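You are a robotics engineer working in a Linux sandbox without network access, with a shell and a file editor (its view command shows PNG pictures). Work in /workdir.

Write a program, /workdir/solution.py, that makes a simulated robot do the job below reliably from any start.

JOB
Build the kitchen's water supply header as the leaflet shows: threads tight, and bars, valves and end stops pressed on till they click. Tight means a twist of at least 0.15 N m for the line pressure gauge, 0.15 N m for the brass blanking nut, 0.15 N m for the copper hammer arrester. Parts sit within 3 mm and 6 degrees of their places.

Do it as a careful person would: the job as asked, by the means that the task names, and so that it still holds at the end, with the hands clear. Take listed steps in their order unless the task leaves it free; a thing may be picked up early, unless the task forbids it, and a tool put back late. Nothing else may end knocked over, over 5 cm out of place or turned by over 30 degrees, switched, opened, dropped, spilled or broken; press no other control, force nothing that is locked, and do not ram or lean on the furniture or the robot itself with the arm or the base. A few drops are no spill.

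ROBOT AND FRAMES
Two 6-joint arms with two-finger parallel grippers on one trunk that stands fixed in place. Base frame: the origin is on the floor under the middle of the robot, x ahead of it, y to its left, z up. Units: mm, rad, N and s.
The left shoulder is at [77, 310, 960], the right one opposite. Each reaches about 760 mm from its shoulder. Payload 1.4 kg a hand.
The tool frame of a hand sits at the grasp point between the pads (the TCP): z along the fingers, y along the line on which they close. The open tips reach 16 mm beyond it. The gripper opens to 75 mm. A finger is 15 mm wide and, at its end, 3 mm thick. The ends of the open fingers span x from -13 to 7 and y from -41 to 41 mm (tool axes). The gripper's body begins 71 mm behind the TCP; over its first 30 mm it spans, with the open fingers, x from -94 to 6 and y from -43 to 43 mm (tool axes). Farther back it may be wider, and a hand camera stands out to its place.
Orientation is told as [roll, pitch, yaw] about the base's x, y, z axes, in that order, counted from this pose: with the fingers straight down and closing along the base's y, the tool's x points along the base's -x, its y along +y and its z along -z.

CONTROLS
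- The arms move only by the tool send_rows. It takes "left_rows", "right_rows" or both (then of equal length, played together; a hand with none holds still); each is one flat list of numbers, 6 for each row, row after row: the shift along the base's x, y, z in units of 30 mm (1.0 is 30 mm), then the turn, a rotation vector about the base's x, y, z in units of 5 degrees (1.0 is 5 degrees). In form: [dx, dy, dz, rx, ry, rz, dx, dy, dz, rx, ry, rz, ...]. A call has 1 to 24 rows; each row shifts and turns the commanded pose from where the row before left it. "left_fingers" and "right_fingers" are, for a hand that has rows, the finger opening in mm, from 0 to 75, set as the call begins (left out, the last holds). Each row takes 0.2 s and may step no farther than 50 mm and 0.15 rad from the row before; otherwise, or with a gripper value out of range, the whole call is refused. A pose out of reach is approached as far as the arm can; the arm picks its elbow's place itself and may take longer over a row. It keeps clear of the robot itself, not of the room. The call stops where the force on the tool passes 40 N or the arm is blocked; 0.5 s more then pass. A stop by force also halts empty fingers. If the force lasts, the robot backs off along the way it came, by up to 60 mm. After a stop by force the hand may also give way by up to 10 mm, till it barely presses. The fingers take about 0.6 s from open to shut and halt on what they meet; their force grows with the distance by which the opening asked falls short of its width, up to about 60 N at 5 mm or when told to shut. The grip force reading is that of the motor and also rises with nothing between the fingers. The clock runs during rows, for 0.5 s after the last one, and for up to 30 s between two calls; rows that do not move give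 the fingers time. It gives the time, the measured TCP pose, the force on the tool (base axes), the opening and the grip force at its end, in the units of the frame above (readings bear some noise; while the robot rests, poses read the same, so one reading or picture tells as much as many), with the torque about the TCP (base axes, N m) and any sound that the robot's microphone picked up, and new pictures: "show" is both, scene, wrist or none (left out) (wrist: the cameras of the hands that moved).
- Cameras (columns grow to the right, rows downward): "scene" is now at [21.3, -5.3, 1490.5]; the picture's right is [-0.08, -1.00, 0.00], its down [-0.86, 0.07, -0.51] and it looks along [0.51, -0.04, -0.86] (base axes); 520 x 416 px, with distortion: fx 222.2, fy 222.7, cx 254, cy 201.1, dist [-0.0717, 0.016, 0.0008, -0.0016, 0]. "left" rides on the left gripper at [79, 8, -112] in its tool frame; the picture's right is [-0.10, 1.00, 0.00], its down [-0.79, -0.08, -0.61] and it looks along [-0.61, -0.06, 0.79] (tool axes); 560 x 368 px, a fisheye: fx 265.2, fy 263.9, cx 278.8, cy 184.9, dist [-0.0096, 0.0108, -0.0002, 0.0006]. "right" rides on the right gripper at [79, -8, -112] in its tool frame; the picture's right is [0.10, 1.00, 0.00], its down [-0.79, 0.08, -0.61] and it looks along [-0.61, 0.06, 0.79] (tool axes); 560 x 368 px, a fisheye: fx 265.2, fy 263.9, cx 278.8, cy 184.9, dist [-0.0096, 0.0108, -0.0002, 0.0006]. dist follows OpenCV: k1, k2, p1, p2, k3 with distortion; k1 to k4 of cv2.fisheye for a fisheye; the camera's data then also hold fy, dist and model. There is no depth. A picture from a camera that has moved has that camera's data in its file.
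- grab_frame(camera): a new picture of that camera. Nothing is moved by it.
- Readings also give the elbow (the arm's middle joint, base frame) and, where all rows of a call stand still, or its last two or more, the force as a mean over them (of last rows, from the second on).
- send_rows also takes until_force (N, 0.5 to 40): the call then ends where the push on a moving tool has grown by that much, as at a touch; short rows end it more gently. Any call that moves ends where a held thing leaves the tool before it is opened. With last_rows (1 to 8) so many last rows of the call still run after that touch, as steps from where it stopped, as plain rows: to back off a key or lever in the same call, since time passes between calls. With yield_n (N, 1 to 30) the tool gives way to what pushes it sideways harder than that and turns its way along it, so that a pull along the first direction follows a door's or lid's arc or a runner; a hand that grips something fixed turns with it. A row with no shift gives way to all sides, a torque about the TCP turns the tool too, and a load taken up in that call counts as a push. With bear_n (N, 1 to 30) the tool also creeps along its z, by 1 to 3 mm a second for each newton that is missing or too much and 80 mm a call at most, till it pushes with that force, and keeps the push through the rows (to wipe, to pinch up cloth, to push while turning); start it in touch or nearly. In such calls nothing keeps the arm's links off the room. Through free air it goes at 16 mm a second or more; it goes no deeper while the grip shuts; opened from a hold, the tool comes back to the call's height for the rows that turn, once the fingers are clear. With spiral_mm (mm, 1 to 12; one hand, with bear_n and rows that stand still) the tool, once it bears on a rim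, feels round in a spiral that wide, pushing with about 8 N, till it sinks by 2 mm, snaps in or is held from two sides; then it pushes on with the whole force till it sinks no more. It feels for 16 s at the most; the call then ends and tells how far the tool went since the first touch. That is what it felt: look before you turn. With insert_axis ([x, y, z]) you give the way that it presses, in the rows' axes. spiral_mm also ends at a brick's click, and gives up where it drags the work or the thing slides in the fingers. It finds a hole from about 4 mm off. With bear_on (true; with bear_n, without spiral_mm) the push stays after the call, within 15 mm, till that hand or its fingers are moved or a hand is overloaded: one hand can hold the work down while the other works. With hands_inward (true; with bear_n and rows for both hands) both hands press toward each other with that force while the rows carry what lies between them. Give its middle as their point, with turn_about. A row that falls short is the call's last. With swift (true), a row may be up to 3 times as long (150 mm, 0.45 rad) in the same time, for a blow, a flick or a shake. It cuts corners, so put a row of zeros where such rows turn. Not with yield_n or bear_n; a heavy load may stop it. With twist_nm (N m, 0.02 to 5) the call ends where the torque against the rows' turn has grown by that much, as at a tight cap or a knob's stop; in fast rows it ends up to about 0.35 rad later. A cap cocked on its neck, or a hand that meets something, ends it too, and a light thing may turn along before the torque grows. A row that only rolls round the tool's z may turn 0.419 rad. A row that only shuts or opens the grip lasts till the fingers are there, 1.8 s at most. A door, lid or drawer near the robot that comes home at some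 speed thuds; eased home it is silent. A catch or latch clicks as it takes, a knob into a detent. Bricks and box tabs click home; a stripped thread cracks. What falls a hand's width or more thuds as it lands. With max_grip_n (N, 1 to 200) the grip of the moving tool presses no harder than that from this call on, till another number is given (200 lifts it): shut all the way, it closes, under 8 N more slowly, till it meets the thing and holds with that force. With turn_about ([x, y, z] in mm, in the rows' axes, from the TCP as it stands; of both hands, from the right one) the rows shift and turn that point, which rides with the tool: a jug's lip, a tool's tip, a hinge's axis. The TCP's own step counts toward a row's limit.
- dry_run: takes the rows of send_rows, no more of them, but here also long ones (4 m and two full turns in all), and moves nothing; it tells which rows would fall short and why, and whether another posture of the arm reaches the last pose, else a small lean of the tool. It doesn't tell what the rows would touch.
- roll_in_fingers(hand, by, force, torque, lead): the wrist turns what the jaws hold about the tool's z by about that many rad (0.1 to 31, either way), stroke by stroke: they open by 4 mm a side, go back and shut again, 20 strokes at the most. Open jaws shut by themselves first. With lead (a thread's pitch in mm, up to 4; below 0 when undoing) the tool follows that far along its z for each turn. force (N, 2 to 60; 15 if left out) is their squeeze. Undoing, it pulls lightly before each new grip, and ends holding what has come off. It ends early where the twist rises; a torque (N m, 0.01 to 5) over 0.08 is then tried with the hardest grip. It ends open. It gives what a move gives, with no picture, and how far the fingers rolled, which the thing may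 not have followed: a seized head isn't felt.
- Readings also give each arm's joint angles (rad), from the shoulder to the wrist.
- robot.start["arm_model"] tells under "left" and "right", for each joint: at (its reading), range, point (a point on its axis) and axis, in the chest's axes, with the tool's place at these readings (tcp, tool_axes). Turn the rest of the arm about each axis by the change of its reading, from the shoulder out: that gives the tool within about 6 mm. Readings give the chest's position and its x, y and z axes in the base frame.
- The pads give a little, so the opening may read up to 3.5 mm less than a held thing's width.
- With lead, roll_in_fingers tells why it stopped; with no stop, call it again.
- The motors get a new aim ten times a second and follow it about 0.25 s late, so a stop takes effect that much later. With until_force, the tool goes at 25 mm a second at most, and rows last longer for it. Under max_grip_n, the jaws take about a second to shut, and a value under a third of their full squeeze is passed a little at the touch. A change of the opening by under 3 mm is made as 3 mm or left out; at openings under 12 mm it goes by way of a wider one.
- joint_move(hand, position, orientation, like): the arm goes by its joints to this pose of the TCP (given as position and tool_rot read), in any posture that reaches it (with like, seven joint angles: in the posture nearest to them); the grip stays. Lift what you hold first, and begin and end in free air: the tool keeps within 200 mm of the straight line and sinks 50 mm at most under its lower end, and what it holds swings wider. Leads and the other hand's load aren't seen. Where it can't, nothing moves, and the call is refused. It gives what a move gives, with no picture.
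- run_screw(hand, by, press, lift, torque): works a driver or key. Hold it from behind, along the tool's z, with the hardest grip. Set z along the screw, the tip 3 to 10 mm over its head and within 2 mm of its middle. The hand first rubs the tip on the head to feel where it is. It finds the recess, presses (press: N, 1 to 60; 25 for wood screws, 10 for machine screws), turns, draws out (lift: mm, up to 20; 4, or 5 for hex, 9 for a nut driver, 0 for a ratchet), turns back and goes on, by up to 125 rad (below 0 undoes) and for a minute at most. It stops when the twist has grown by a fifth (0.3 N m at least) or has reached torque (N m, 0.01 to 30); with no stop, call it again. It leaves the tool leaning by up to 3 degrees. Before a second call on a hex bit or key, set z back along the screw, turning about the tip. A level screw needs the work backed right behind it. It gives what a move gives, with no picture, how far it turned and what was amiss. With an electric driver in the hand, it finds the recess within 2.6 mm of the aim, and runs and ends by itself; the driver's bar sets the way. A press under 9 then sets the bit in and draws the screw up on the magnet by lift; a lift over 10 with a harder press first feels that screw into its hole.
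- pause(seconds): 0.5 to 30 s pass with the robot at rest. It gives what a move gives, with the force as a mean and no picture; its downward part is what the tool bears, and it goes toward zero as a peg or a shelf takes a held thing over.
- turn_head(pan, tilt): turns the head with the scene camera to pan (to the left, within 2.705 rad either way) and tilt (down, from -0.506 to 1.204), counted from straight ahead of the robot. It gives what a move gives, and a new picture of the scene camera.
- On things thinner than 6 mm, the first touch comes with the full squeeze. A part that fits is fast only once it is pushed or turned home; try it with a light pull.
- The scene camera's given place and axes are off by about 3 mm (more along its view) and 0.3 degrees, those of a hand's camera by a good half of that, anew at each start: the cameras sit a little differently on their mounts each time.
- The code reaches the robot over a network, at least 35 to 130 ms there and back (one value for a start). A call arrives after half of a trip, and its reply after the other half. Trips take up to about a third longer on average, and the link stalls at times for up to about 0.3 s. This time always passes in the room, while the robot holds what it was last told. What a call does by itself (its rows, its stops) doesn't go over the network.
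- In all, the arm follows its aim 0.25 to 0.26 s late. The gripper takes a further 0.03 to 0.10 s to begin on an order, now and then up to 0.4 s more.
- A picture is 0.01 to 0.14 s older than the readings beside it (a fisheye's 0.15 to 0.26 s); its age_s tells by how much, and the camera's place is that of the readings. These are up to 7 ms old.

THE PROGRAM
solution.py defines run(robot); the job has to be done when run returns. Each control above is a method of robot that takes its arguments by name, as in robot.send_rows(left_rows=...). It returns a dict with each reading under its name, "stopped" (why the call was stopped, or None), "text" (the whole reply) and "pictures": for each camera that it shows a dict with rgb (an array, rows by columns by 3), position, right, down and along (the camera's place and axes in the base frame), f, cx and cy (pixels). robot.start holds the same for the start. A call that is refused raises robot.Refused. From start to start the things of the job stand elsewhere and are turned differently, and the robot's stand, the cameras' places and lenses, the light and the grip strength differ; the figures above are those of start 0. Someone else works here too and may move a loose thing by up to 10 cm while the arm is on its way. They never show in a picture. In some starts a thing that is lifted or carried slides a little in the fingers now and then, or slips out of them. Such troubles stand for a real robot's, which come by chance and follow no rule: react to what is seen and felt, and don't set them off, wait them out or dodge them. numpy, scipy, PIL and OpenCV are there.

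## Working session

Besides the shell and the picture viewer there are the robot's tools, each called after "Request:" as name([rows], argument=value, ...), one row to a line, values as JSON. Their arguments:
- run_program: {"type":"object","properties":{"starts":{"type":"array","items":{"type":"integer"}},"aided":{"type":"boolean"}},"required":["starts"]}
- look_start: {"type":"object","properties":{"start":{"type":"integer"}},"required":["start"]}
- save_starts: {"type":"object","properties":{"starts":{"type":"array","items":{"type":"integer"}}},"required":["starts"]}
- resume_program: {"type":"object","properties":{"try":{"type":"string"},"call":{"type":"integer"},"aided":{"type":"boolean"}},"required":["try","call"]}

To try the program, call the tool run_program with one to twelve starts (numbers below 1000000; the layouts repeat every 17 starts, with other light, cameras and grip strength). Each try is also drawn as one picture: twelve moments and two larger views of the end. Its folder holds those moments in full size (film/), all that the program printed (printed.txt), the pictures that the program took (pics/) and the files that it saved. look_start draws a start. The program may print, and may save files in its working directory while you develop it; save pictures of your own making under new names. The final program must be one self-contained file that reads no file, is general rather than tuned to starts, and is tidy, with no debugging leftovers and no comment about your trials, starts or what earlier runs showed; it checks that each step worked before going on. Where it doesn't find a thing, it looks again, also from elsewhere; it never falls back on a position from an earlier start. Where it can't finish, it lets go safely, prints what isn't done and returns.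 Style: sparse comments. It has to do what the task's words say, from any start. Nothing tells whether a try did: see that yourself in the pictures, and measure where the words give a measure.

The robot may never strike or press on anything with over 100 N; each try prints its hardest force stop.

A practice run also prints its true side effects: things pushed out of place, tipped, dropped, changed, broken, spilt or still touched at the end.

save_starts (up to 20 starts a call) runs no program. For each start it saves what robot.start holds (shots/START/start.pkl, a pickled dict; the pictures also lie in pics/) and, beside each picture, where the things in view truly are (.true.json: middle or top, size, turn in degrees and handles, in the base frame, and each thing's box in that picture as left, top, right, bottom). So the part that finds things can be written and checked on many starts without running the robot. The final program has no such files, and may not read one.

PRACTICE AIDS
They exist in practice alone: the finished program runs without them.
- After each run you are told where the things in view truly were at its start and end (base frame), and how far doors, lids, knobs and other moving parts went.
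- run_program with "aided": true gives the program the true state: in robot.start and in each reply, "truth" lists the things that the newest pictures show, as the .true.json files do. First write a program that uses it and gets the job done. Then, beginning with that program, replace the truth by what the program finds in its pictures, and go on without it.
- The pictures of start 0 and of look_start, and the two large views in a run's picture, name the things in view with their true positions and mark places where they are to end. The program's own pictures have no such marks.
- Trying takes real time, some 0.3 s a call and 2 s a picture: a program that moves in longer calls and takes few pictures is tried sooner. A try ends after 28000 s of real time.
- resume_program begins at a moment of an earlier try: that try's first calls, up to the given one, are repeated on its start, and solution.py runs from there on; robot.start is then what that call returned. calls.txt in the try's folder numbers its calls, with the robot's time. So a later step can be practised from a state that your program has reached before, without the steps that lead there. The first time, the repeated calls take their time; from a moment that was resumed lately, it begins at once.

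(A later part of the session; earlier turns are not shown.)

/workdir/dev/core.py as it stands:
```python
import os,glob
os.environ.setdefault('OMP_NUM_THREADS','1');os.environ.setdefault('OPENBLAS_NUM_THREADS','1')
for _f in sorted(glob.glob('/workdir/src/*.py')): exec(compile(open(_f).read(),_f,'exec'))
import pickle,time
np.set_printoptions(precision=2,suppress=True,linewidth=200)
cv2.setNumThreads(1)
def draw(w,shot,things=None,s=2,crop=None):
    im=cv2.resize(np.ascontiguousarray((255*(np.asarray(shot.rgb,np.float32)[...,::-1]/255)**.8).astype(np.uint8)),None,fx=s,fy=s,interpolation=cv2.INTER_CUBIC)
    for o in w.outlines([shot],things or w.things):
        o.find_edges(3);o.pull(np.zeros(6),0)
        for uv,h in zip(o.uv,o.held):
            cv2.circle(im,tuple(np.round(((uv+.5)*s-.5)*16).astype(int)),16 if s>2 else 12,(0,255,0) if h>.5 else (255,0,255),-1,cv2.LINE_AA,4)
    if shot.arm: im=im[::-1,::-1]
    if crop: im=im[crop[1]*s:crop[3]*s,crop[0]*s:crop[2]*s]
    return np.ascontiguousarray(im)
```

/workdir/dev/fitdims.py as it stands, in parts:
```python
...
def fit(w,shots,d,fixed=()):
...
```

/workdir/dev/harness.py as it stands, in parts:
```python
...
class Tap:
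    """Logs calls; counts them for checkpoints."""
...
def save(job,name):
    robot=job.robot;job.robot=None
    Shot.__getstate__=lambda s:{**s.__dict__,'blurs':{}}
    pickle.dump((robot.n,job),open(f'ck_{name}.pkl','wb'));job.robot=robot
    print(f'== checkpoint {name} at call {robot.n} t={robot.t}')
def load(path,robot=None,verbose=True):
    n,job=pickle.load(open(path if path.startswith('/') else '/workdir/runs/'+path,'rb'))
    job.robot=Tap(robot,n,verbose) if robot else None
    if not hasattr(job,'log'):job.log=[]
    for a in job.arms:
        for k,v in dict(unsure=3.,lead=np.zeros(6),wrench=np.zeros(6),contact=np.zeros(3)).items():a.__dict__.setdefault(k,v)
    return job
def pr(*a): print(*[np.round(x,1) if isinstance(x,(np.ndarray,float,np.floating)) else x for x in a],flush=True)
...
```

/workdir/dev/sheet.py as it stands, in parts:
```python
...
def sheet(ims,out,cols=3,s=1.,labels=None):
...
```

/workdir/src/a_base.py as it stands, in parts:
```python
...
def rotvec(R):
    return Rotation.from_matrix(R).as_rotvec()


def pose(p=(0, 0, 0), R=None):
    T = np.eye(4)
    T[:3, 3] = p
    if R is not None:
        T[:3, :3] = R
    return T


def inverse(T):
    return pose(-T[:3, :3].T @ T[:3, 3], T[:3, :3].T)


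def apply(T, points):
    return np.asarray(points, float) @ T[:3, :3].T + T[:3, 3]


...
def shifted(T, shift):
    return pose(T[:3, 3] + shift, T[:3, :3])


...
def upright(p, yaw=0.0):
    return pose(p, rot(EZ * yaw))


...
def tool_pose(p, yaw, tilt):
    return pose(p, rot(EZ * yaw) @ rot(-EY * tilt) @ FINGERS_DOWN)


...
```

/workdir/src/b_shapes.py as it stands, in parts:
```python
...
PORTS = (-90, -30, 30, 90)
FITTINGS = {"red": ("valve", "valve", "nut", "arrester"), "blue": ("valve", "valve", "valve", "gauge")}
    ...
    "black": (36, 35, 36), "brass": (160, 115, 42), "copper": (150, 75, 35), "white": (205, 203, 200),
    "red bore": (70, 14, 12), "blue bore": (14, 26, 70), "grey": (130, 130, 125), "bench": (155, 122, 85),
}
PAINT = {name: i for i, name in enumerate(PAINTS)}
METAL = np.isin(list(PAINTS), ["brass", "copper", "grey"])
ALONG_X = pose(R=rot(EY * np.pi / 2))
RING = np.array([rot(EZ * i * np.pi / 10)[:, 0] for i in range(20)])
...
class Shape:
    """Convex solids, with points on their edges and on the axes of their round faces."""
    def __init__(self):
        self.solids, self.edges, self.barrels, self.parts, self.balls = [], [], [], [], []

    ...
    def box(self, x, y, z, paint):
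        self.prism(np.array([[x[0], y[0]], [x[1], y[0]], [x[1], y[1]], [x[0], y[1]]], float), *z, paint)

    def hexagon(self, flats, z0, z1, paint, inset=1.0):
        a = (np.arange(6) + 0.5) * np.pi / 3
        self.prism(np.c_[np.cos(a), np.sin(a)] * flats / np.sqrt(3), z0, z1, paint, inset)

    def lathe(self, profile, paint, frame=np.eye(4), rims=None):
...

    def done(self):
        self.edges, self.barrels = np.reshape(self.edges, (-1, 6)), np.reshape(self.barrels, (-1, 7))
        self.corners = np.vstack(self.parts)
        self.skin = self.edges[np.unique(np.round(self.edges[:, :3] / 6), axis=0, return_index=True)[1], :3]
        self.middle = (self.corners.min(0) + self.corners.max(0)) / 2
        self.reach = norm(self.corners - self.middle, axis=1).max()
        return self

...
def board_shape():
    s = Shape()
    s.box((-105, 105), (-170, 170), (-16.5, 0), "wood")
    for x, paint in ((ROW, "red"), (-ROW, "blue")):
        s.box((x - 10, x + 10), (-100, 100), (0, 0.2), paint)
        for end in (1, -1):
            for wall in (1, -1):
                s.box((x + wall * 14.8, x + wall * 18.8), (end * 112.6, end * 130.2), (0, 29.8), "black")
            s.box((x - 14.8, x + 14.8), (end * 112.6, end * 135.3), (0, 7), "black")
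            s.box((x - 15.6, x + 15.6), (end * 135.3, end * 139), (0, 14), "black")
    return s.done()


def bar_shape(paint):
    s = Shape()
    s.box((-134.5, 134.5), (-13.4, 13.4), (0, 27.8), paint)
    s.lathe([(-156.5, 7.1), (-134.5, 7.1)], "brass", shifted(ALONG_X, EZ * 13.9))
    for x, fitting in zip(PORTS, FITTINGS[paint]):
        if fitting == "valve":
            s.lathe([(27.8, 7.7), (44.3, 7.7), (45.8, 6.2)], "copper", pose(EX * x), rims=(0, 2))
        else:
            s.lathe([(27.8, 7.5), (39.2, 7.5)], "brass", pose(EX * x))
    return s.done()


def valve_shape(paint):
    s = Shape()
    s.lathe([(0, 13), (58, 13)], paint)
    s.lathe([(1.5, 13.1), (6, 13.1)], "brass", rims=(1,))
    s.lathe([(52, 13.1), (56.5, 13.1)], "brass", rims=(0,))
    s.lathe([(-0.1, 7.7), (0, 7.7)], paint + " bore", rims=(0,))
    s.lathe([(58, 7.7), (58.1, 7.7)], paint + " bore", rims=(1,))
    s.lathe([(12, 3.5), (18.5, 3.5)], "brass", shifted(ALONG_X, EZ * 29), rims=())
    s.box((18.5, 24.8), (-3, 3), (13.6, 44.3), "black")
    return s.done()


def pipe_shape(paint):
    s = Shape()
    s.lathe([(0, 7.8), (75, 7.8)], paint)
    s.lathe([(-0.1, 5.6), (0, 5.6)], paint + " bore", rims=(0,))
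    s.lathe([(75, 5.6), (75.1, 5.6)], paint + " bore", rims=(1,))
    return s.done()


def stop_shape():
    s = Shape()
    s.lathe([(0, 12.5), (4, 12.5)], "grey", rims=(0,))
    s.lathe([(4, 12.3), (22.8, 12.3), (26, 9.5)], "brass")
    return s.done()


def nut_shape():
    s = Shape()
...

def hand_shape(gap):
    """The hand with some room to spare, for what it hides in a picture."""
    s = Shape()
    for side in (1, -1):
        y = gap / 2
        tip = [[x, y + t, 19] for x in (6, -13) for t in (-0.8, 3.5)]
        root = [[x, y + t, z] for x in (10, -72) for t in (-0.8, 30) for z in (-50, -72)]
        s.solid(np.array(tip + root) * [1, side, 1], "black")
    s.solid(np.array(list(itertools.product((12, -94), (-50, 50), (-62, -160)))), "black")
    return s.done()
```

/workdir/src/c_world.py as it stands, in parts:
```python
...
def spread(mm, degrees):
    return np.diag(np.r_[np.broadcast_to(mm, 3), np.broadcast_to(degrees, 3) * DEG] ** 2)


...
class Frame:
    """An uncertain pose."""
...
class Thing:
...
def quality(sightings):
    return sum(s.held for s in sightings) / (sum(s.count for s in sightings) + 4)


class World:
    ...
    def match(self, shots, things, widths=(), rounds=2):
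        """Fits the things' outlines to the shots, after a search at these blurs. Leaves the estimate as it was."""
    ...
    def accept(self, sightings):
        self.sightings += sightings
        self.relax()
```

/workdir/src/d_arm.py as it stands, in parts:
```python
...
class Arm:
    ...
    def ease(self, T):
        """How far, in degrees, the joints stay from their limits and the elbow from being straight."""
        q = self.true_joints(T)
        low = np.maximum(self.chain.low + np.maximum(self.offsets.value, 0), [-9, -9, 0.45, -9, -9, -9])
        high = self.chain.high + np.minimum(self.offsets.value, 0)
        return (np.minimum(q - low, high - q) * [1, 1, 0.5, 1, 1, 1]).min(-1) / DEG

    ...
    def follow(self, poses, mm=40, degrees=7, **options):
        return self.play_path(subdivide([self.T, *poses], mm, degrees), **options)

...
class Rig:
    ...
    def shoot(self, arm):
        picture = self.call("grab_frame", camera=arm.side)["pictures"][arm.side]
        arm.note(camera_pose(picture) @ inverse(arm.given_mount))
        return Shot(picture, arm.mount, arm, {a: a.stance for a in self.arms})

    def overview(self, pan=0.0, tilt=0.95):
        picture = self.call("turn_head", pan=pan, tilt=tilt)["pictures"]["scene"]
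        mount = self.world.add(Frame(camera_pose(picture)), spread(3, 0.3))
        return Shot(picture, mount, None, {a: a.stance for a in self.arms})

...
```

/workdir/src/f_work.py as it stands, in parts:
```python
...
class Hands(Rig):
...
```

View /workdir/v/a.png

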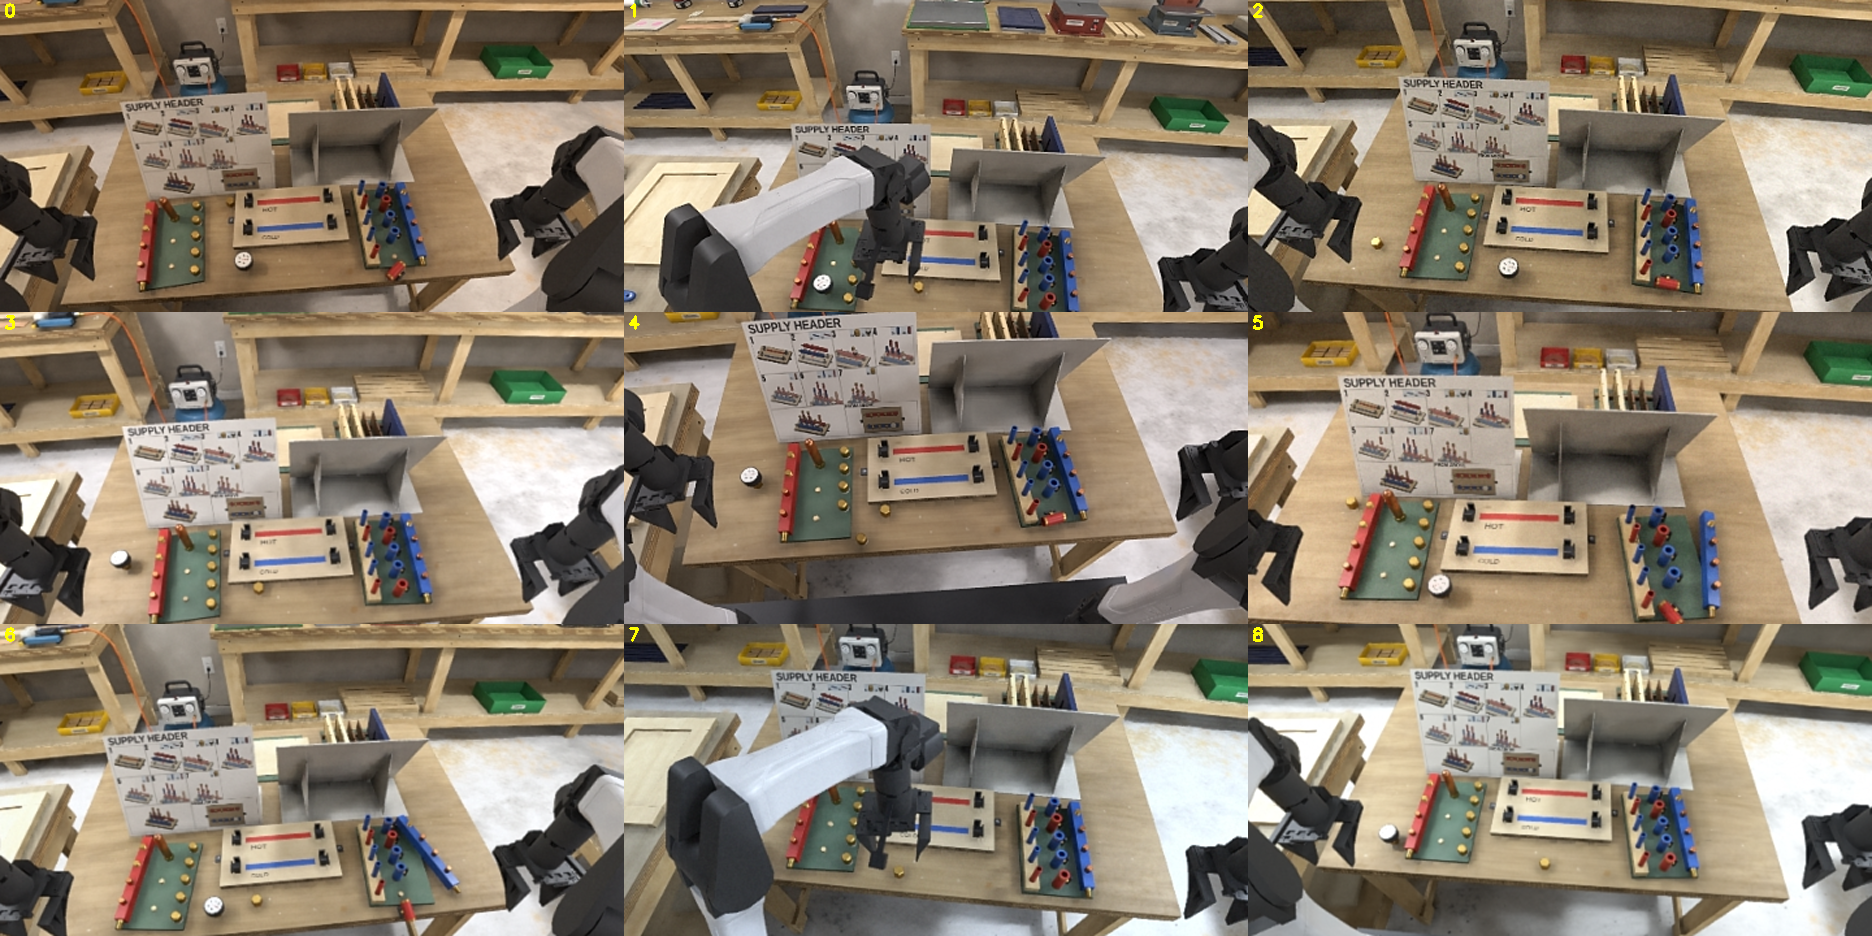

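View /workdir/v/b.png

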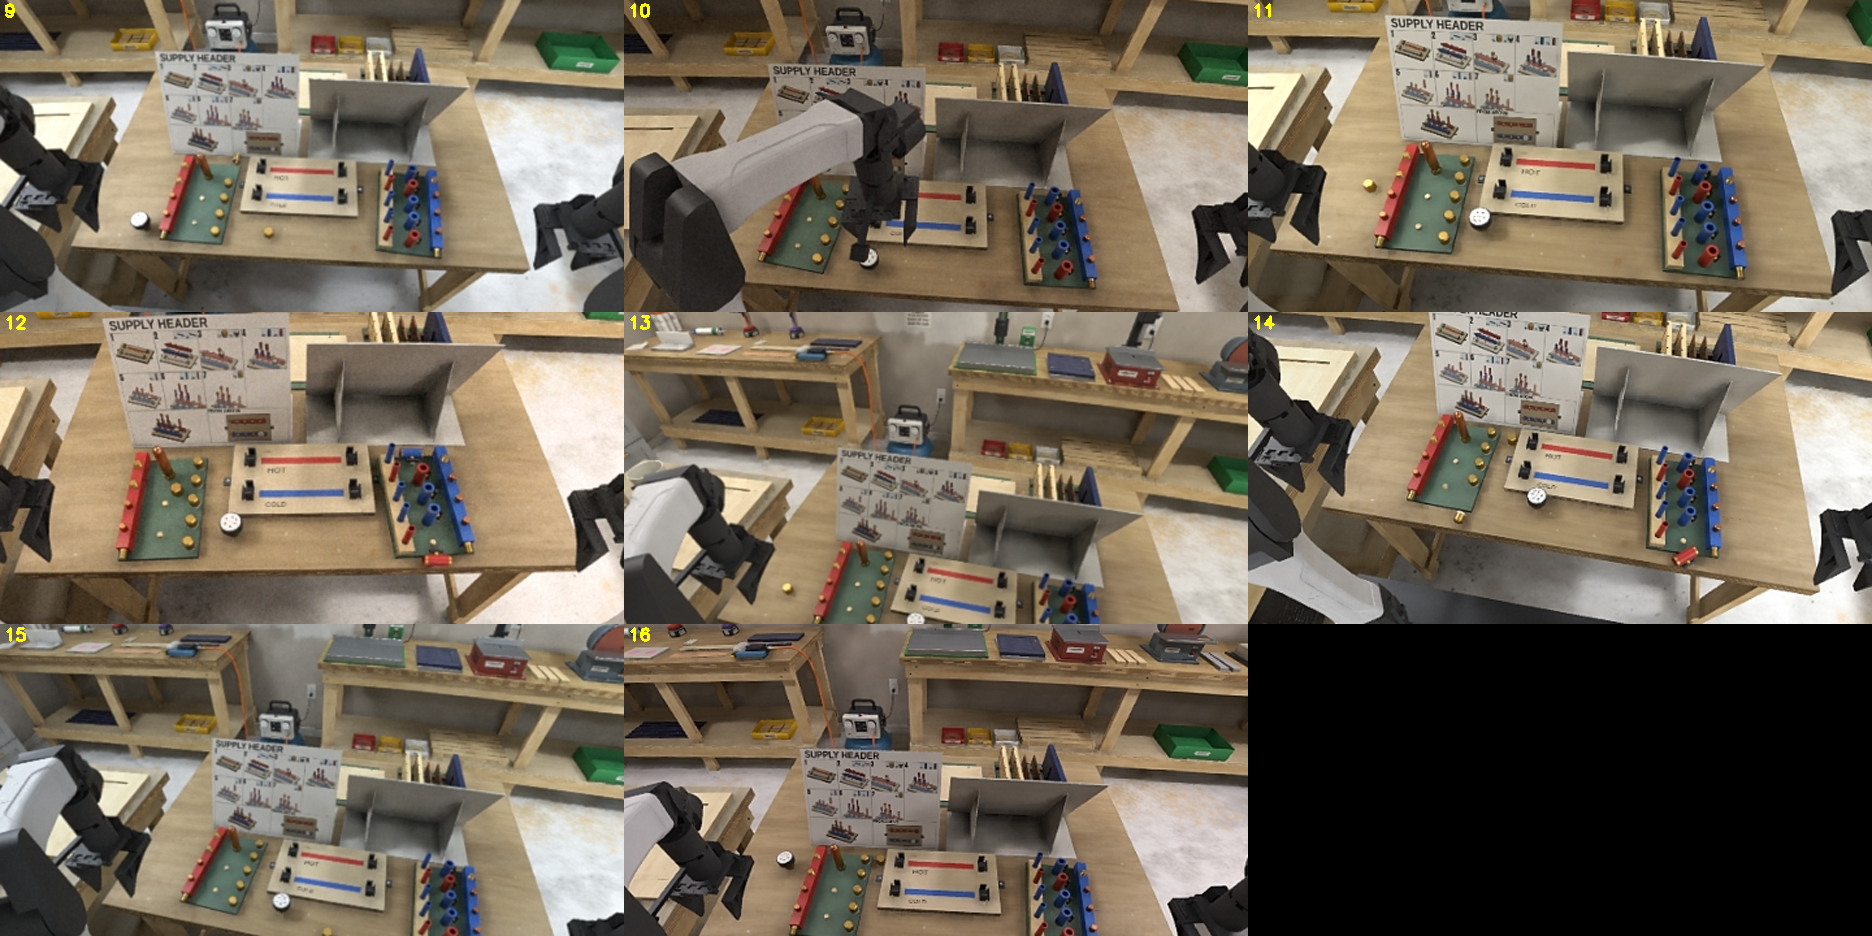

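```bash
cd /workdir; grep -E "turn|stroke|lower|LEG" runs/019_start3/printed.txt | cut -c1-120 | head -120; grep -v "^  #.*look" runs/014_start3/printed.txt | cut -c1-150 | tail -40
```

```text
LEG gauge left False 2.6 h [ 0.  0. 39.] from (20, 15) to (0, 15) [387.9  39.6 740.1]
LEG gauge right True 0.4 h [ 0.  0. 39.] from (-1, 40) to (100, 40) [487.7 -90.3 794. ]
  #641 t=846.9 lower gauge 0 [-0.2  0.1  5.7] [-0.  -0.2  5.7 -0.3  0.6 -0.1]
  #647 t=854.9 stroke gauge right [ 0.  0. 39.] 60.0 75
  #651 t=863.0 turn gauge 0 5.4 0.0 1.0 48.9
  #653 t=868.8 turn gauge 1 5.2 -0.6 0.9 48.9
  #655 t=874.6 turn gauge 2 4.9 0.4 0.5 48.9
  #657 t=880.5 turn gauge 3 4.7 0.1 0.5 48.9
  #660 t=886.8 turn gauge 4 4.6 0.5 1.3 48.9
  #662 t=892.7 turn gauge 5 4.4 -0.1 -0.7 48.9
  #664 t=898.5 turn gauge 6 4.1 -0.3 0.8 48.9
  #666 t=904.3 turn gauge 7 3.9 0.2 0.6 48.9
  #669 t=910.7 turn gauge 8 3.6 0.0 0.8 48.9
  #671 t=916.5 turn gauge 9 3.4 -0.0 1.2 48.9
  #673 t=922.3 turn gauge 10 3.1 0.2 0.8 48.9
  #675 t=928.2 turn gauge 11 2.9 0.3 0.7 48.9
  #678 t=934.5 turn gauge 12 2.7 -0.3 0.7 48.9
  #680 t=940.3 turn gauge 13 2.4 0.5 0.7 48.9
  #682 t=946.1 turn gauge 14 2.2 0.4 0.2 48.9
  #684 t=951.9 turn gauge 15 1.9 0.5 0.2 48.9
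  #687 t=958.2 turn gauge 16 1.8 0.2 0.6 48.9
  #689 t=964.0 turn gauge 17 1.6 -0.1 1.2 48.9
  #692 t=970.2 turn gauge 18 1.3 -0.3 0.4 48.9
  #695 t=976.6 turn gauge 19 1.2 0.1 0.6 48.9
  #698 t=981.8 turn gauge 20 1.0 0.1 0.1 48.9
  #699 t=983.0 turn gauge 20 1.0 0.0 0.1 48.9
  #700 t=984.1 turn gauge 20 1.0 -0.1 1.5 48.9
  #701 t=985.3 turn gauge 20 1.0 -0.1 1.0 48.9
  #702 t=986.5 turn gauge 20 1.0 0.1 0.3 48.9
  #703 t=987.8 turn gauge 20 1.0 -0.0 1.1 48.9
  #706 t=993.1 turn gauge 21 0.5 0.3 -0.5 48.9
  #707 t=994.3 turn gauge 21 0.5 0.6 0.5 48.9
  #708 t=995.5 turn gauge 21 0.5 0.3 0.4 48.9
  #709 t=996.7 turn gauge 21 0.5 -0.1 1.1 48.9
  #710 t=998.0 turn gauge 21 0.5 0.1 0.7 48.9
  #711 t=999.2 turn gauge 21 0.5 -0.0 0.9 48.9
  #714 t=1004.4 turn gauge 22 0.4 0.2 -0.3 48.9
  #715 t=1005.6 turn gauge 22 0.4 -0.0 0.4 48.9
  #716 t=1006.8 turn gauge 22 0.4 0.1 0.5 48.9
  #717 t=1008.0 turn gauge 22 0.4 0.1 1.1 48.9
  #718 t=1009.4 turn gauge 22 0.4 0.6 2.4 48.9
  #719 t=1010.5 turn gauge 22 0.4 1.1 2.9 48.9
  #722 t=1015.6 turn gauge 23 0.2 0.1 1.1 48.9
  #723 t=1016.9 turn gauge 23 0.2 1.8 5.7 48.5
LEG arrester left True 2.9 h [ 0.  0. 80.] from (-54, 55) to (-10, 54) [588.  -90.4 794.1]
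  #739 t=1042.9 lower arrester 0 [ 1.5 -2.4 13.1] [ 2.3 -1.8 13.1  0.  -0.6  3.3]
  #746 t=1050.6 lower arrester 1 [ 0.5 -1.7 13. ] [ 1.2 -1.4 13.  -0.3 -0.4 -1.4]
  #756 t=1059.4 lower arrester 2 [-1.6 -0.5 13. ] [-1.2 -1.  13.1  0.5  2.3  0.6]
  #764 t=1067.4 lower arrester 3 [ 2.2 -2.7 13.1] [ 3.1 -1.8 13.1 -0.7 -2.2 -2.3]
  #774 t=1076.5 lower arrester 4 [-6.1  3.9  7.7] [-7.   1.6  7.8  1.1  2.8  2.2]
  #780 t=1083.5 stroke arrester right [ 0.  0. 62.] 90.0 54.4
  #788 t=1100.5 turn arrester 0 7.8 -0.1 0.1 23.7
  #790 t=1108.2 turn arrester 1 7.4 0.1 0.4 23.7
  #792 t=1115.6 turn arrester 2 7.0 0.1 0.9 23.7
  #794 t=1123.0 turn arrester 3 6.7 0.1 0.9 23.5
  #797 t=1131.1 turn arrester 4 5.3 -0.2 0.7 23.7
  #799 t=1138.5 turn arrester 5 4.9 0.4 1.2 23.5
  #801 t=1146.1 turn arrester 6 4.5 0.1 0.8 23.5
  #803 t=1153.5 turn arrester 7 4.2 0.2 0.7 23.5
  #806 t=1161.4 turn arrester 8 4.0 0.1 1.0 23.5
  #808 t=1168.9 turn arrester 9 3.6 0.1 0.5 23.5
  #810 t=1176.4 turn arrester 10 3.2 0.3 0.4 23.5
  #812 t=1183.8 turn arrester 11 2.9 0.2 0.1 23.5
  #815 t=1191.8 turn arrester 12 2.7 0.2 1.2 23.5
  #817 t=1199.2 turn arrester 13 2.3 0.4 0.4 23.5
  #819 t=1206.6 turn arrester 14 1.9 0.6 0.5 23.5
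  #821 t=1214.0 turn arrester 15 1.5 1.3 2.8 23.7
  #824 t=1222.0 turn arrester 16 1.4 1.1 2.6 23.7
  #827 t=1229.8 turn arrester 17 1.5 1.3 2.8 21.8
  #830 t=1237.8 turn arrester 18 1.7 1.6 4.3 23.3
  #833 t=1245.7 turn arrester 19 1.5 0.7 2.9 23.7
  #836 t=1253.7 turn arrester 20 1.8 0.9 4.1 23.7
  #839 t=1261.5 turn arrester 21 1.7 0.8 3.1 23.7
  #842 t=1269.6 turn arrester 22 1.8 1.0 4.1 23.7
  #845 t=1277.8 turn arrester 23 1.8 0.8 3.6 23.7
  #848 t=1285.7 turn arrester 24 1.8 1.2 3.4 23.7
  #851 t=1293.6 turn arrester 25 1.8 0.7 3.3 23.7
  #854 t=1301.5 turn arrester 26 1.6 1.2 2.6 23.7
  #857 t=1309.5 turn arrester 27 1.8 1.0 3.7 23.7
  #860 t=1317.4 turn arrester 28 1.9 0.8 3.3 23.7
  #862 t=1324.8 turn arrester 29 1.5 0.9 3.7 23.7
  #865 t=1332.8 turn arrester 30 1.7 0.7 1.7 23.5
  #868 t=1340.8 turn arrester 31 1.8 1.1 4.1 23.7
  #871 t=1348.8 turn arrester 32 1.9 1.2 4.5 23.7
  #874 t=1356.7 turn arrester 33 1.7 0.8 4.4 23.7
  #877 t=1364.6 turn arrester 34 1.8 0.8 2.7 23.7
  #880 t=1372.6 turn arrester 35 1.6 0.3 3.5 23.7
  #883 t=1380.5 turn arrester 36 1.7 1.1 3.5 23.7
  #886 t=1388.4 turn arrester 37 1.8 0.7 3.6 23.7
  #889 t=1396.9 turn arrester 38 1.7 2.1 -0.2 0.0
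  #892 t=1404.9 turn arrester 39 1.6 1.0 2.7 23.7
  #895 t=1412.9 turn arrester 40 1.8 1.1 2.7 23.7
  #898 t=1421.0 turn arrester 41 1.8 0.7 3.6 23.7
  #901 t=1429.0 turn arrester 42 1.9 0.9 3.5 23.7
  #903 t=1436.4 turn arrester 43 1.5 0.8 3.7 23.7
  #906 t=1444.4 turn arrester 44 1.9 1.0 3.5 23.7
  #909 t=1452.4 turn arrester 45 2.1 0.9 2.1 23.7
  #911 t=1459.9 turn arrester 46 1.7 1.2 4.1 23.7
  #914 t=1467.9 turn arrester 47 2.0 1.2 1.5 23.7
== checkpoint s9 at call 331 t=442.6
10 [0.1 0.7 0.4 0.8 0.7 0.6 0.6 1.  1.4 0.9 1.2 0.9]
   q 0.6 [ 0.3 -0.5  2.3  0.4 -1.1 32.5]
== checkpoint s10 at call 343 t=457.7
11 [0.2 0.6 0.3 1.  0.6 0.5 0.9 0.5 0.8 1.1 1.4 1.1]
   q 0.6 [  0.4  -0.4   2.    0.   -0.7 -58.3]
== checkpoint s11 at call 354 t=472.0
12 [0.2 0.7 0.6 0.7 0.8 0.7 0.3 0.8 0.4 0.8 0.7 0.5]
   q 0.6 [   0.    -1.3    1.7   -1.1   -0.2 -147.6]
== checkpoint s12 at call 365 t=486.9
13 [0.7 0.7 0.5 0.6 0.7 0.3 1.2 1.2 0.7 0.5 1.1 0.9]
   q 0.6 [  0.4  -0.5   1.3   1.2  -1.6 122.1]
== checkpoint s13 at call 378 t=503.1
14 [0.3 0.3 0.7 0.5 0.5 0.7 0.7 0.6 1.4 1.3 1.  0.9]
   q 0.6 [ 0.2 -0.4  0.9  0.  -1.3 33.6]
== checkpoint s14 at call 391 t=518.9
15 [0.3 0.  0.9 0.8 0.6 0.8 0.8 0.9 0.6 0.8 0.6 1.1]
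   q 0.6 [  0.4   0.1   0.5  -0.   -0.5 -58.2]
== checkpoint s15 at call 406 t=536.5
16 [0.5 0.3 0.6 0.6 0.7 0.4 1.2 1.1 0.4 0.9 1.2 1.1]
   q 0.6 [   0.3   -0.5    0.1   -1.    -0.4 -147.4]
== checkpoint s16 at call 419 t=553.4
17 [[1.  1.5 3. ]
 [1.8 3.6 5.3]]
== checkpoint stop at call 425 t=560.7
29 [-2.3 -1.2 -2.5 -0.4 -0.2  2.4] M [ 1.2 -0.6  4.7]
28 [-2.3 -1.1 -2.5 -0.6  0.   2.3] M [0.7 0.9 4.4]
27 [-2.2 -0.9 -2.5 -0.4 -0.1  2.1] M [0.6 1.2 4.2]
26 [-2.3 -1.  -2.4 -0.2  0.   2.3] M [-1.   0.6  3.6]
25 [-2.3 -0.6 -3.  -0.3  0.   2. ] M [ 0.8 -0.3  3.8]
24 [-1.9 -0.4 -2.5 -0.3  0.1  1.7] M [0.3 1.7 2.9]
23 [-1.5 -0.2 -2.4 -0.3  0.   1.8] M [0.5 1.4 2.9]
22 [-1.3 -0.2 -2.4 -0.1 -0.   1.7] M [ 0.6 -0.1  2.1]
21 [-1.3 -0.1 -2.2  0.1 -0.1  1.4] M [-0.2  0.8  2.3]
20 [-1.3 -0.2 -2.4  0.2 -0.1  1.8] M [-0.1  0.3  2.4]
19 [-1.2  0.2 -2.2  0.2 -0.2  1.2] M [ 0.8 -0.1  2.4]
18 [-0.9 -0.4 -2.3  0.2 -0.1  0.8] M [0.5 0.1 1.8]
17 [-1.5  0.1 -2.8  0.1 -0.1  1.3] M [1.4 0.5 1.9]
16 [-1.4 -0.1 -2.7  0.4 -0.   1.4] M [ 0.4 -1.8  1.5]
15 [-1.8  0.  -2.7  0.2 -0.1  1.5] M [ 1.3 -1.   2.5]
```

```bash
cd /workdir; cat dev/fitdims.py; python3 - <<'E'
import json
for n in (0,2,4,5,6,9,12,14):
    for t in json.load(open(f'/workdir/shots/{n}/pics/000_scene.true.json'))['things']:
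        if t['tilt']: print(n,{k:v for k,v in t.items() if k not in('box',)})
E
```

```text
import sys;sys.path.insert(0,'/workdir/dev')
from harness import *
from sheet import sheet
def hexs(s,af,z0,z1,c0,c1,k=.87):
    s.hexagon(af,z0,z1,'brass')
def mk(kind,col,d):
    s=Shape()
    if kind=='arrester':
        s.hexagon(d['af'],0,d['az'],'brass');r,top=d['ar'],d['ah']
        s.lathe([(d['az'],r)]+[(top-r+r*np.sin(a),r*np.cos(a)) for a in np.radians([0,25,50,75])],'copper',rims=(0,));s.balls.append((EZ*(top-r),r))
    if kind=='nut':
        s.hexagon(d['nf'],0,d['nc'],'brass');s.hexagon(d['nf'],d['nc'],d['nh'],'brass',inset=d['ni']/10)
    if kind=='gauge':
        s.hexagon(d['gf'],0,d['gh'],'brass');s.lathe([(d['gh'],d['gn']),(d['g0'],d['gn'])],'brass',rims=());s.lathe([(d['g0'],d['gr']),(d['g1'],d['gr'])],'black');s.lathe([(d['g1'],d['gd']),(d['g1']+.2,d['gd'])],'white',rims=(1,))
    if kind=='stop':
        s.lathe([(0,d['e0']),(d['eg'],d['e0'])],'grey',rims=(0,));s.lathe([(d['eg'],d['er']),(d['ec'],d['er']),(d['eh'],d['et'])],'brass')
    if kind=='pipe':
        s.lathe([(0,d['pr']),(d['ph'],d['pr'])],col);s.lathe([(d['ph'],d['pb']),(d['ph']+.1,d['pb'])],col+' bore',rims=(1,));s.lathe([(d['m0'],d['pr']+.1),(d['m1'],d['pr']+.1)],'black')
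    if kind=='valve':
        r=d['vr'];s.lathe([(0,r),(d['vh'],r)],col);s.lathe([(d['v0'],r+.1),(d['v1'],r+.1)],'brass',rims=(1,));s.lathe([(d['v2'],r+.1),(d['v3'],r+.1)],'brass',rims=(0,))
        s.lathe([(d['vh'],d['vb']),(d['vh']+.1,d['vb'])],col+' bore',rims=(1,));s.lathe([(12,3.5),(d['l0'],3.5)],'brass',shifted(ALONG_X,EZ*29),rims=());s.box((d['l0'],d['l1']),(-d['lw'],d['lw']),(d['lz0'],d['lz1']),'black')
    if kind=='bar':
        s.box((-d['bl'],d['bl']),(-d['bw'],d['bw']),(0,d['bh']),col);s.lathe([(-156.5,7.1),(-d['bl'],7.1)],'brass',shifted(ALONG_X,EZ*13.9))
        for x,f in zip(PORTS,FITTINGS[col]):
            if f=='valve':s.lathe([(d['bh'],d['sr']),(d['sh']-1.5,d['sr']),(d['sh'],d['sr']-1.5)],'copper',pose(EX*x),rims=(0,2))
            else:s.lathe([(d['bh'],d['tr']),(d['th'],d['tr'])],'brass',pose(EX*x))
    return s.done() if s.solids else None
d=dict(af=25.5,az=15,ar=12.5,ah=104,nf=25.1,nc=21,nh=23,ni=8.5,gf=25,gh=14,gn=5,g0=27.8,g1=48.1,gr=24.6,gd=22.2,e0=12.5,eg=4,er=12.3,ec=22.8,eh=26,et=9.5,pr=7.8,ph=75,pb=5.6,m0=22,m1=23.5,
  vr=13,vh=58,v0=1.5,v1=6,v2=52,v3=56.5,vb=7.7,l0=18.5,l1=24.8,lw=3,lz0=13.6,lz1=44.3,bl=134.5,bw=13.4,bh=27.8,sr=7.7,sh=45.8,tr=7.5,th=39.2)
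def fit(w,shots,d,fixed=()):
    dims=[k for k in d if k not in fixed];N=6*len(w.unknowns);n=N+len(dims);alt={}
    for t in w.things:
        b=mk(t.kind,t.colour,d)
        if b is None:continue
        t.shape=b
        if t.name not in alt:
            L=[mk(t.kind,t.colour,{**d,k:d[k]+2e-3}) for k in dims]
            alt[t.name]=[None if s.edges.shape!=b.edges.shape or s.barrels.shape!=b.barrels.shape or (np.array_equal(s.edges,b.edges) and np.array_equal(s.barrels,b.barrels)) else s for s in L]
    H=np.zeros((n,n));g=np.zeros(n);H[:N,:N]=w.info;g[:N]=-w.info@w.away
    for o in w.outlines(shots,w.things):
        o.find_edges(4);o.pull(np.zeros(6),0.3)
        if o.held.sum()<.3*len(o.uv):continue
        lik=o.weight*np.exp(-.5*o.found**2/.8);sh=lik/(lik.sum(0)+.12);off=(sh*o.found).sum(0)/(sh.sum(0)+1e-9);wt=sh.sum(0)/.12
        eye=inverse(o.T)[:3,3];P0=apply(o.T,o.thing.shape.outline(eye)[0]);idx=((P0[None]-o.X[:,None])**2).sum(2).argmin(1)
        cols=list(w.rows([u for u,_ in o.slopes]));A=[o.J@J for _,J in o.slopes]
        for j,s2 in enumerate(alt.get(o.thing.name,[])):
            if s2 is not None: cols.append(N+j);A.append(((apply(o.T,s2.outline(eye)[0][idx])-o.X)/2e-3*o.J[:,:3]).sum(1)[:,None])
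        A=np.c_[.2*o.outward,.12*o.normal,np.hstack(A),off];M=A.T@(A*wt[:,None]);M=M[3:,3:]-M[3:,:3]@np.linalg.solve(M[:3,:3]+np.eye(3),M[:3,3:])
        np.add.at(H,np.ix_(cols,cols),M[:-1,:-1]);np.add.at(g,cols,M[:-1,-1])
    H[N:,N:]+=np.eye(len(dims));C=spd_inverse(H);x=C@g
    w.away=w.away+x[:N]
    for u,p in zip(w.unknowns,x[:N].reshape(-1,6)):u.move(p)
    for k,v in zip(dims,x[N:]):d[k]+=v
    return dict(zip(dims,np.sqrt(np.diag(C))[N:]))
if __name__=='__main__':
    rig=load('020_start3/ck_views.pkl');w=rig.world;w.sightings=[];w.covariance=None
    for i in range(6):s=fit(w,rig.shots,d,('vh','ph','eh'))
    print(' '.join(f'{k}={d[k]:.2f}({s[k]:.1f})' for k in s))
    for t in w.things:
        if abs(t.p[1])<150:pr(t.name,t.p,rotvec(t.T[:3,:3])/DEG)
    print(len(rig.shots));sheet([draw(w,rig.shots[i],s=3,crop=(170,110,390,368)) for i in (0,2,5,9)],'/workdir/v/a.png',2)
0 {'name': 'red push-fit valve', 'centre': [319.0, -287.0, 755.0], 'size': [26.0, 38.0, 58.0], 'yaw': -164.0, 'tilt': 102, 'foot_top_z': [729.0, 781.0]}
2 {'name': 'red push-fit valve', 'centre': [356.0, -267.0, 763.0], 'size': [26.0, 38.0, 58.0], 'yaw': 171.0, 'tilt': 90, 'foot_top_z': [749.0, 778.0]}
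4 {'name': 'red push-fit valve', 'centre': [354.0, -351.0, 763.0], 'size': [26.0, 38.0, 58.0], 'yaw': -177.0, 'tilt': 90, 'foot_top_z': [750.0, 776.0]}
5 {'name': 'red push-fit valve', 'centre': [341.0, -249.0, 763.0], 'size': [26.0, 38.0, 58.0], 'yaw': 163.0, 'tilt': 90, 'foot_top_z': [750.0, 776.0]}
5 {'name': 'blue header bar', 'centre': [474.0, -358.0, 770.0], 'size': [292.0, 28.0, 46.0], 'yaw': -10.0, 'tilt': 9, 'foot_top_z': [740.0, 801.0]}
6 {'name': 'red push-fit valve', 'centre': [357.0, -318.0, 754.0], 'size': [26.0, 38.0, 58.0], 'yaw': 144.0, 'tilt': 71, 'foot_top_z': [727.0, 780.0]}
6 {'name': 'blue header bar', 'centre': [531.0, -436.0, 771.0], 'size': [292.0, 28.0, 46.0], 'yaw': 19.0, 'tilt': 8, 'foot_top_z': [739.0, 803.0]}
9 {'name': 'brass end stop', 'centre': [687.0, 263.0, 752.0], 'size': [25.0, 25.0, 26.0], 'yaw': 94.0, 'tilt': 88, 'foot_top_z': [736.0, 768.0]}
12 {'name': 'red push-fit valve', 'centre': [367.0, -293.0, 754.0], 'size': [26.0, 38.0, 58.0], 'yaw': 177.0, 'tilt': 90, 'foot_top_z': [737.0, 772.0]}
12 {'name': 'blue push-fit valve', 'centre': [647.0, -278.0, 763.0], 'size': [26.0, 38.0, 58.0], 'yaw': -1.0, 'tilt': 90, 'foot_top_z': [750.0, 777.0]}
14 {'name': 'red push-fit valve', 'centre': [369.0, -259.0, 755.0], 'size': [26.0, 38.0, 58.0], 'yaw': -165.0, 'tilt': 103, 'foot_top_z': [729.0, 781.0]}
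14 {'name': 'brass end stop', 'centre': [377.0, 310.0, 752.0], 'size': [25.0, 25.0, 26.0], 'yaw': 84.0, 'tilt': 88, 'foot_top_z': [736.0, 768.0]}
```

```bash
cd /workdir; python3 - <<'E'
import re
p='src/b_shapes.py';s=open(p).read()
a=s.index('def bar_shape');b=s.index('def hand_shape')
new='''def bar_shape(paint):
    s = Shape()
    s.box((-134.7, 134.7), (-13.4, 13.4), (0, 27.7), paint)
    s.lathe([(-156.5, 7.1), (-134.7, 7.1)], "brass", shifted(ALONG_X, EZ * 13.9))
    for x, fitting in zip(PORTS, FITTINGS[paint]):
        if fitting == "valve":
            s.lathe([(27.7, 7.8), (44.1, 7.8), (45.6, 6.3)], "copper", pose(EX * x), rims=(0, 2))
        else:
            s.lathe([(27.7, 7.5), (39.2, 7.5)], "brass", pose(EX * x))
    s.mark(paint, [(x, 0, 20) for x in (-120, -60, 0, 60, 120)])
    s.mark("brass", [(-146, 0, 14)])
    return s.done()


def valve_shape(paint):
    s = Shape()
    s.lathe([(0, 13), (58, 13)], paint)
    s.lathe([(1.5, 13.1), (6, 13.1)], "brass", rims=(1,))
    s.lathe([(52, 13.1), (56.5, 13.1)], "brass", rims=(0,))
    s.lathe([(-0.1, 7.8), (0, 7.8)], paint + " bore", rims=(0,))
    s.lathe([(58, 7.8), (58.1, 7.8)], paint + " bore", rims=(1,))
    s.lathe([(12, 3.5), (18.4, 3.5)], "brass", shifted(ALONG_X, EZ * 29), rims=())
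    s.box((18.4, 25), (-3.3, 3.3), (13.8, 44.3), "black")
    s.mark(paint, [(0, y, z) for y in (-6, 6) for z in (14, 29, 44)])
    return s.done()


def pipe_shape(paint):
    s = Shape()
    s.lathe([(0, 7.7), (75, 7.7)], paint)
    s.lathe([(21.1, 7.8), (24.5, 7.8)], "black")
    s.lathe([(-0.1, 5.8), (0, 5.8)], paint + " bore", rims=(0,))
    s.lathe([(75, 5.8), (75.1, 5.8)], paint + " bore", rims=(1,))
    s.mark(paint, [(0, 0, z) for z in (10, 34, 50, 66)])
    return s.done()


def stop_shape():
    s = Shape()
    s.lathe([(0, 12.25), (3.9, 12.25)], "grey", rims=(0,))
    s.lathe([(3.9, 12.3), (22.8, 12.3), (26, 9.5)], "brass")
    s.lathe([(-0.1, 7.7), (0, 7.7)], "brass bore", rims=(0,))
    s.mark("brass", RING[::5] * 6 + EZ * 16)
    return s.done()


def nut_shape():
    s = Shape()
    s.hexagon(25.15, 0, 21, "brass")
    s.hexagon(25.15, 21, 22.9, "brass", inset=0.87)
    s.lathe([(-0.1, 7.7), (0, 7.7)], "brass bore", rims=(0,))
    s.mark("brass", RING[::5] * 6 + EZ * 13)
    return s.done()


def gauge_shape():
    s = Shape()
    s.hexagon(25.1, 0, 14.1, "brass")
    s.lathe([(14.1, 6.8), (27.4, 6.8)], "brass", rims=())
    s.lathe([(27.4, 24.65), (48.1, 24.65)], "black")
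    s.lathe([(48.1, 22.25), (48.3, 22.25)], "white", rims=(1,))
    s.mark("white", RING[::5] * 11 + EZ * 48)
    s.mark("black", [(0, 0, 30)])
    return s.done()


def arrester_shape():
    s = Shape()
    s.hexagon(25.1, 0, 14.75, "brass")
    dome = [(91.5 + 12.33 * np.sin(a), 12.33 * np.cos(a)) for a in np.radians([0, 25, 50, 75])]
    s.lathe([(14.75, 12.33)] + dome, "copper", rims=(0,))
    s.balls.append((EZ * 91.5, 12.33))
    s.mark("copper", [(0, 0, z) for z in (30, 50, 70, 90)])
    return s.done()


def tray_shape():
    s = Shape()
    s.box((-140, 140), (-90, 90), (-10, 0), "green")
    s.mark("green", itertools.product((-130, -60, 0, 60, 130), (-45, -30, 30, 45), [0]))
    return s.done()


def rack_shape():
    s = Shape()
    s.box((-132.2, 132.2), (-15.3, 15.3), (0, 20), "wood")
    return s.done()


'''
s=s[:a]+new+s[b:]
s=s.replace('''"grey": (130, 130, 125), "bench": (155, 122, 85),''','''"brass bore": (80, 55, 22), "grey": (130, 130, 125),
    "bench": (155, 122, 85),''')
s=s.replace('''["brass", "copper", "grey"]''','''["brass", "copper", "grey", "brass bore"]''')
s=s.replace('''self.solids, self.edges, self.barrels, self.parts, self.balls = [], [], [], [], []''','''self.solids, self.edges, self.barrels, self.parts, self.balls, self.marks = [], [], [], [], [], []''')
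s=s.replace('''    def done(self):''','''    def mark(self, paint, points):
        """Points at which a picture from above shows this paint."""
        self.marks += [(PAINT[paint], point) for point in points]

    def done(self):''')
s=s.replace('''(0, 0.2), paint)
''','''(0, 0.2), paint)
        s.mark(paint, [(x, y, 0) for y in (-90, -45, 0, 45, 90)])
''')
# keep old paint indices for pickled shapes
s=s.replace('''"brass bore": (80, 55, 22), "grey": (130, 130, 125),
    "bench": (155, 122, 85),''','''"grey": (130, 130, 125), "bench": (155, 122, 85),
    "brass bore": (80, 55, 22),''')
open(p,'w').write(s)
E
cat > dev/fit2.py <<'E'
import sys;sys.path.insert(0,'/workdir/dev')
import fitdims as F
from harness import *
from sheet import sheet
old=F.mk
def mk(kind,col,d):
    s=Shape()
    if kind=='board':
        s.box((-d['x'], d['x']), (-d['y'], d['y']), (-d['t'], 0), "wood")
        for x, paint in ((d['row'], "red"), (-d['row'], "blue")):
            s.box((x - d['sx'], x + d['sx']), (-d['sy'], d['sy']), (0, 0.2), paint)
            for end in (1, -1):
                for wall in (1, -1):
                    s.box((x + wall * d['w0'], x + wall * d['w1']), (end * d['c0'], end * d['c1']), (0, d['ch']), "black")
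                s.box((x - d['w0'], x + d['w0']), (end * d['c0'], end * d['e0']), (0, d['fh']), "black")
                s.box((x - d['ew'], x + d['ew']), (end * d['e0'], end * d['e1']), (0, d['eh']), "black")
    if kind=='tray': s.box((-d['tx'],d['tx']),(-d['ty'],d['ty']),(-d['tt'],0),'green')
    if kind=='rack': s.box((-d['rx'],d['rx']),(-d['ry'],d['ry']),(0,d['rz']),'wood')
    return s.done() if s.solids else None
F.mk=mk
d=dict(x=105,y=170,t=16.5,row=50,sx=10,sy=100,w0=14.8,w1=18.8,c0=112.6,c1=130.2,ch=29.8,e0=135.3,e1=139,fh=7,ew=15.6,eh=14,tx=140,ty=90,tt=10,rx=132.2,ry=15.3,rz=20)
rig=load('006_start3/ck_cal3.pkl');w=rig.world
print([t.name for t in w.things],len(rig.shots))
SH=dict(bar=bar_shape,valve=valve_shape,pipe=pipe_shape,stop=stop_shape,nut=nut_shape,gauge=gauge_shape,arrester=arrester_shape)
for t in w.things:
    if t.kind in SH:t.shape=SH[t.kind](*[t.colour] if t.colour else [])
w.sightings=[];w.covariance=None
for i in range(5):s=F.fit(w,rig.shots,d,('row',))
print(' '.join(f'{k}={d[k]:.2f}({s[k]:.1f})' for k in s))
for t in w.things:
    ref=[x for x in w.things if x.kind=='tray' and x.p[1]*t.p[1]>0]
    pr(t.name,t.p,rotvec(t.T[:3,:3])/DEG,apply(inverse(ref[0].T),t.p) if ref else '')
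sheet([draw(w,rig.shots[i],s=2,crop=(60,60,500,368)) for i in (4,7,13,18)],'/workdir/v/a.png',2)
E
python3 dev/fit2.py
```

```text
['board', 'red pipe', 'red pipe', 'blue pipe', 'blue pipe', 'blue pipe', 'red bar', 'red valve', 'stop', 'red valve', 'stop', 'blue bar', 'blue valve', 'stop', 'blue valve', 'stop', 'blue valve', 'rack', 'left tray', 'right tray', 'stop', 'gauge', 'nut', 'arrester'] 0
x=105.00(1.0) y=170.00(1.0) t=16.50(1.0) sx=10.00(1.0) sy=100.00(1.0) w0=14.80(1.0) w1=18.80(1.0) c0=112.60(1.0) c1=130.20(1.0) ch=29.80(1.0) e0=135.30(1.0) e1=139.00(1.0) fh=7.00(1.0) ew=15.60(1.0) eh=14.00(1.0) tx=140.00(1.0) ty=90.00(1.0) tt=10.00(1.0) rx=132.20(1.0) ry=15.30(1.0) rz=20.00(1.0)
board [538.   -0.2 757.9] [-0.   0.1  0. ] [ 44.1 287.3   7. ]
red pipe [ 373.7 -212.9  750.6] [  0.1  -0.  -92. ] [-111.1   67.9    0.3]
red pipe [ 541.6 -219.9  749.9] [  0.   -0.1 -92. ] [57.  67.9 -0.5]
blue pipe [ 429.5 -215.4  750.5] [  0.1  -0.1 -92. ] [-55.2  67.8   0.2]
blue pipe [ 597.5 -222.4  749.8] [ -0.  -0. -92.] [112.8  67.8  -0.6]
blue pipe [ 485.4 -217.8  750.5] [  0.1   0.  -92. ] [ 0.7 67.7  0.1]
red bar [479.8 357.5 750.2] [-0.   0.2  4.4] [10.6 69.9  0. ]
red valve [ 371.  -278.7  750. ] [ -0.    0.  -91.9] [-111.1    2.    -0.1]
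stop [369.3 206.5 750.1] [ -0.   -0.1 -86. ] [-111.1  -72.2   -0.1]
red valve [ 538.8 -285.8  749.9] [  0.1  -0.  -92. ] [56.8  2.  -0.3]
stop [536.7 219.3 750. ] [ -0.  -0. -86.] [ 56.8 -72.3  -0.1]
blue bar [ 489.8 -355.9  750.1] [-0.   0.2 -2.5] [ 10.8 -70.2   0.1]
blue valve [ 426.9 -281.1  749.9] [  0.1  -0.  -91.7] [-55.1   2.   -0.2]
stop [425.  210.9 750. ] [ -0.    0.1 -86. ] [-55.2 -72.1  -0.1]
blue valve [ 594.9 -288.3  749.6] [  0.   -0.1 -92.1] [113.    1.8  -0.6]
stop [592.6 223.6 750. ] [ -0.1  -0.1 -86. ] [112.8 -72.3  -0.1]
blue valve [ 482.9 -283.5  749.9] [  0.1  -0.1 -91.8] [ 1.   2.  -0.3]
rack [ 483.  -216.6  749.5] [-0.  -0.1 -2.5] [-1.7 68.8 -0.8]
left tray [474.5 287.  750.2] [0.  0.  4.4] [-0.  0.  0.]
right tray [ 481.9 -285.4  750.2] [ 0.1 -0.  -2.4] [0. 0. 0.]
stop [480.9 215.1 750. ] [ 0.1  0.  -0. ] [  0.8 -72.2  -0.2]
gauge [514.1 472.4 739.9] [-0.   0.  50.4] [ 53.7 181.8 -10.3]
nut [412.1  87.4 740. ] [-0.1  0.  28. ] [ -77.5 -194.3  -10.2]
arrester [559.4 291.3 749.8] [ -0.   -0.  -24.5] [84.9 -2.3 -0.3]Traceback (most recent call last):
  File "/workdir/dev/fit2.py", line 33, in <module>
    sheet([draw(w,rig.shots[i],s=2,crop=(60,60,500,368)) for i in (4,7,13,18)],'/workdir/v/a.png',2)
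                  ~~~~~~~~~^^^
IndexError: list index out of range
```

```bash
cd /workdir; cat > solution.py <<'E'
import sys; sys.path.insert(0,'/workdir/dev')
from harness import *
def run(robot):
    robot=Tap(robot,verbose=True); rig=Hands(robot); w=rig.world
    for a in rig.arms: a.follow([tool_pose((270,a.sign*470,965),0,5*DEG)])
    ov=rig.overview()
    b=Thing('board','',board_shape(),w.add(Frame(upright([555,20,757.5])),spread([40,40,1],[.05,.05,3])));w.things.append(b)
    S=w.match([ov],[b],(3,1.5));w.accept(S);pr('board',b.p,quality(S))
    shots=[ov];bx,by=b.p[:2]
    for a in rig.arms:
        s=a.sign
        views=[((bx-60,by+s*90,930),-30,12),((bx+10,by+s*60,900),-55,42),((bx+30,by+s*70,880),5,42),((bx-20,by+s*10,860),-25,30),((bx-170,by+s*130,880),-45,5),
               ((bx-10,s*300,900),-30,35),((bx,s*340,900),30,38),((bx-130,s*330,900),0,5),((bx-150,s*270,880),25,5),((bx-150,s*400,880),-30,10)]
        for i,(p,y,t) in enumerate(views):
            T=tool_pose(p,s*y*DEG,t*DEG)
            while a.ease(T)<0: t+=5;T=tool_pose(p,s*y*DEG,t*DEG)
            a.follow([T],rest=1);sh=rig.shoot(a);shots.append(sh)
            if i<5:
                S=w.match([sh],[b],(6,3,1.5));w.accept(S)
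        a.follow([tool_pose((270,s*470,965),0,5*DEG)])
    rig.shots=shots;save(rig,'cal')
E
```

```text
(no output)
```

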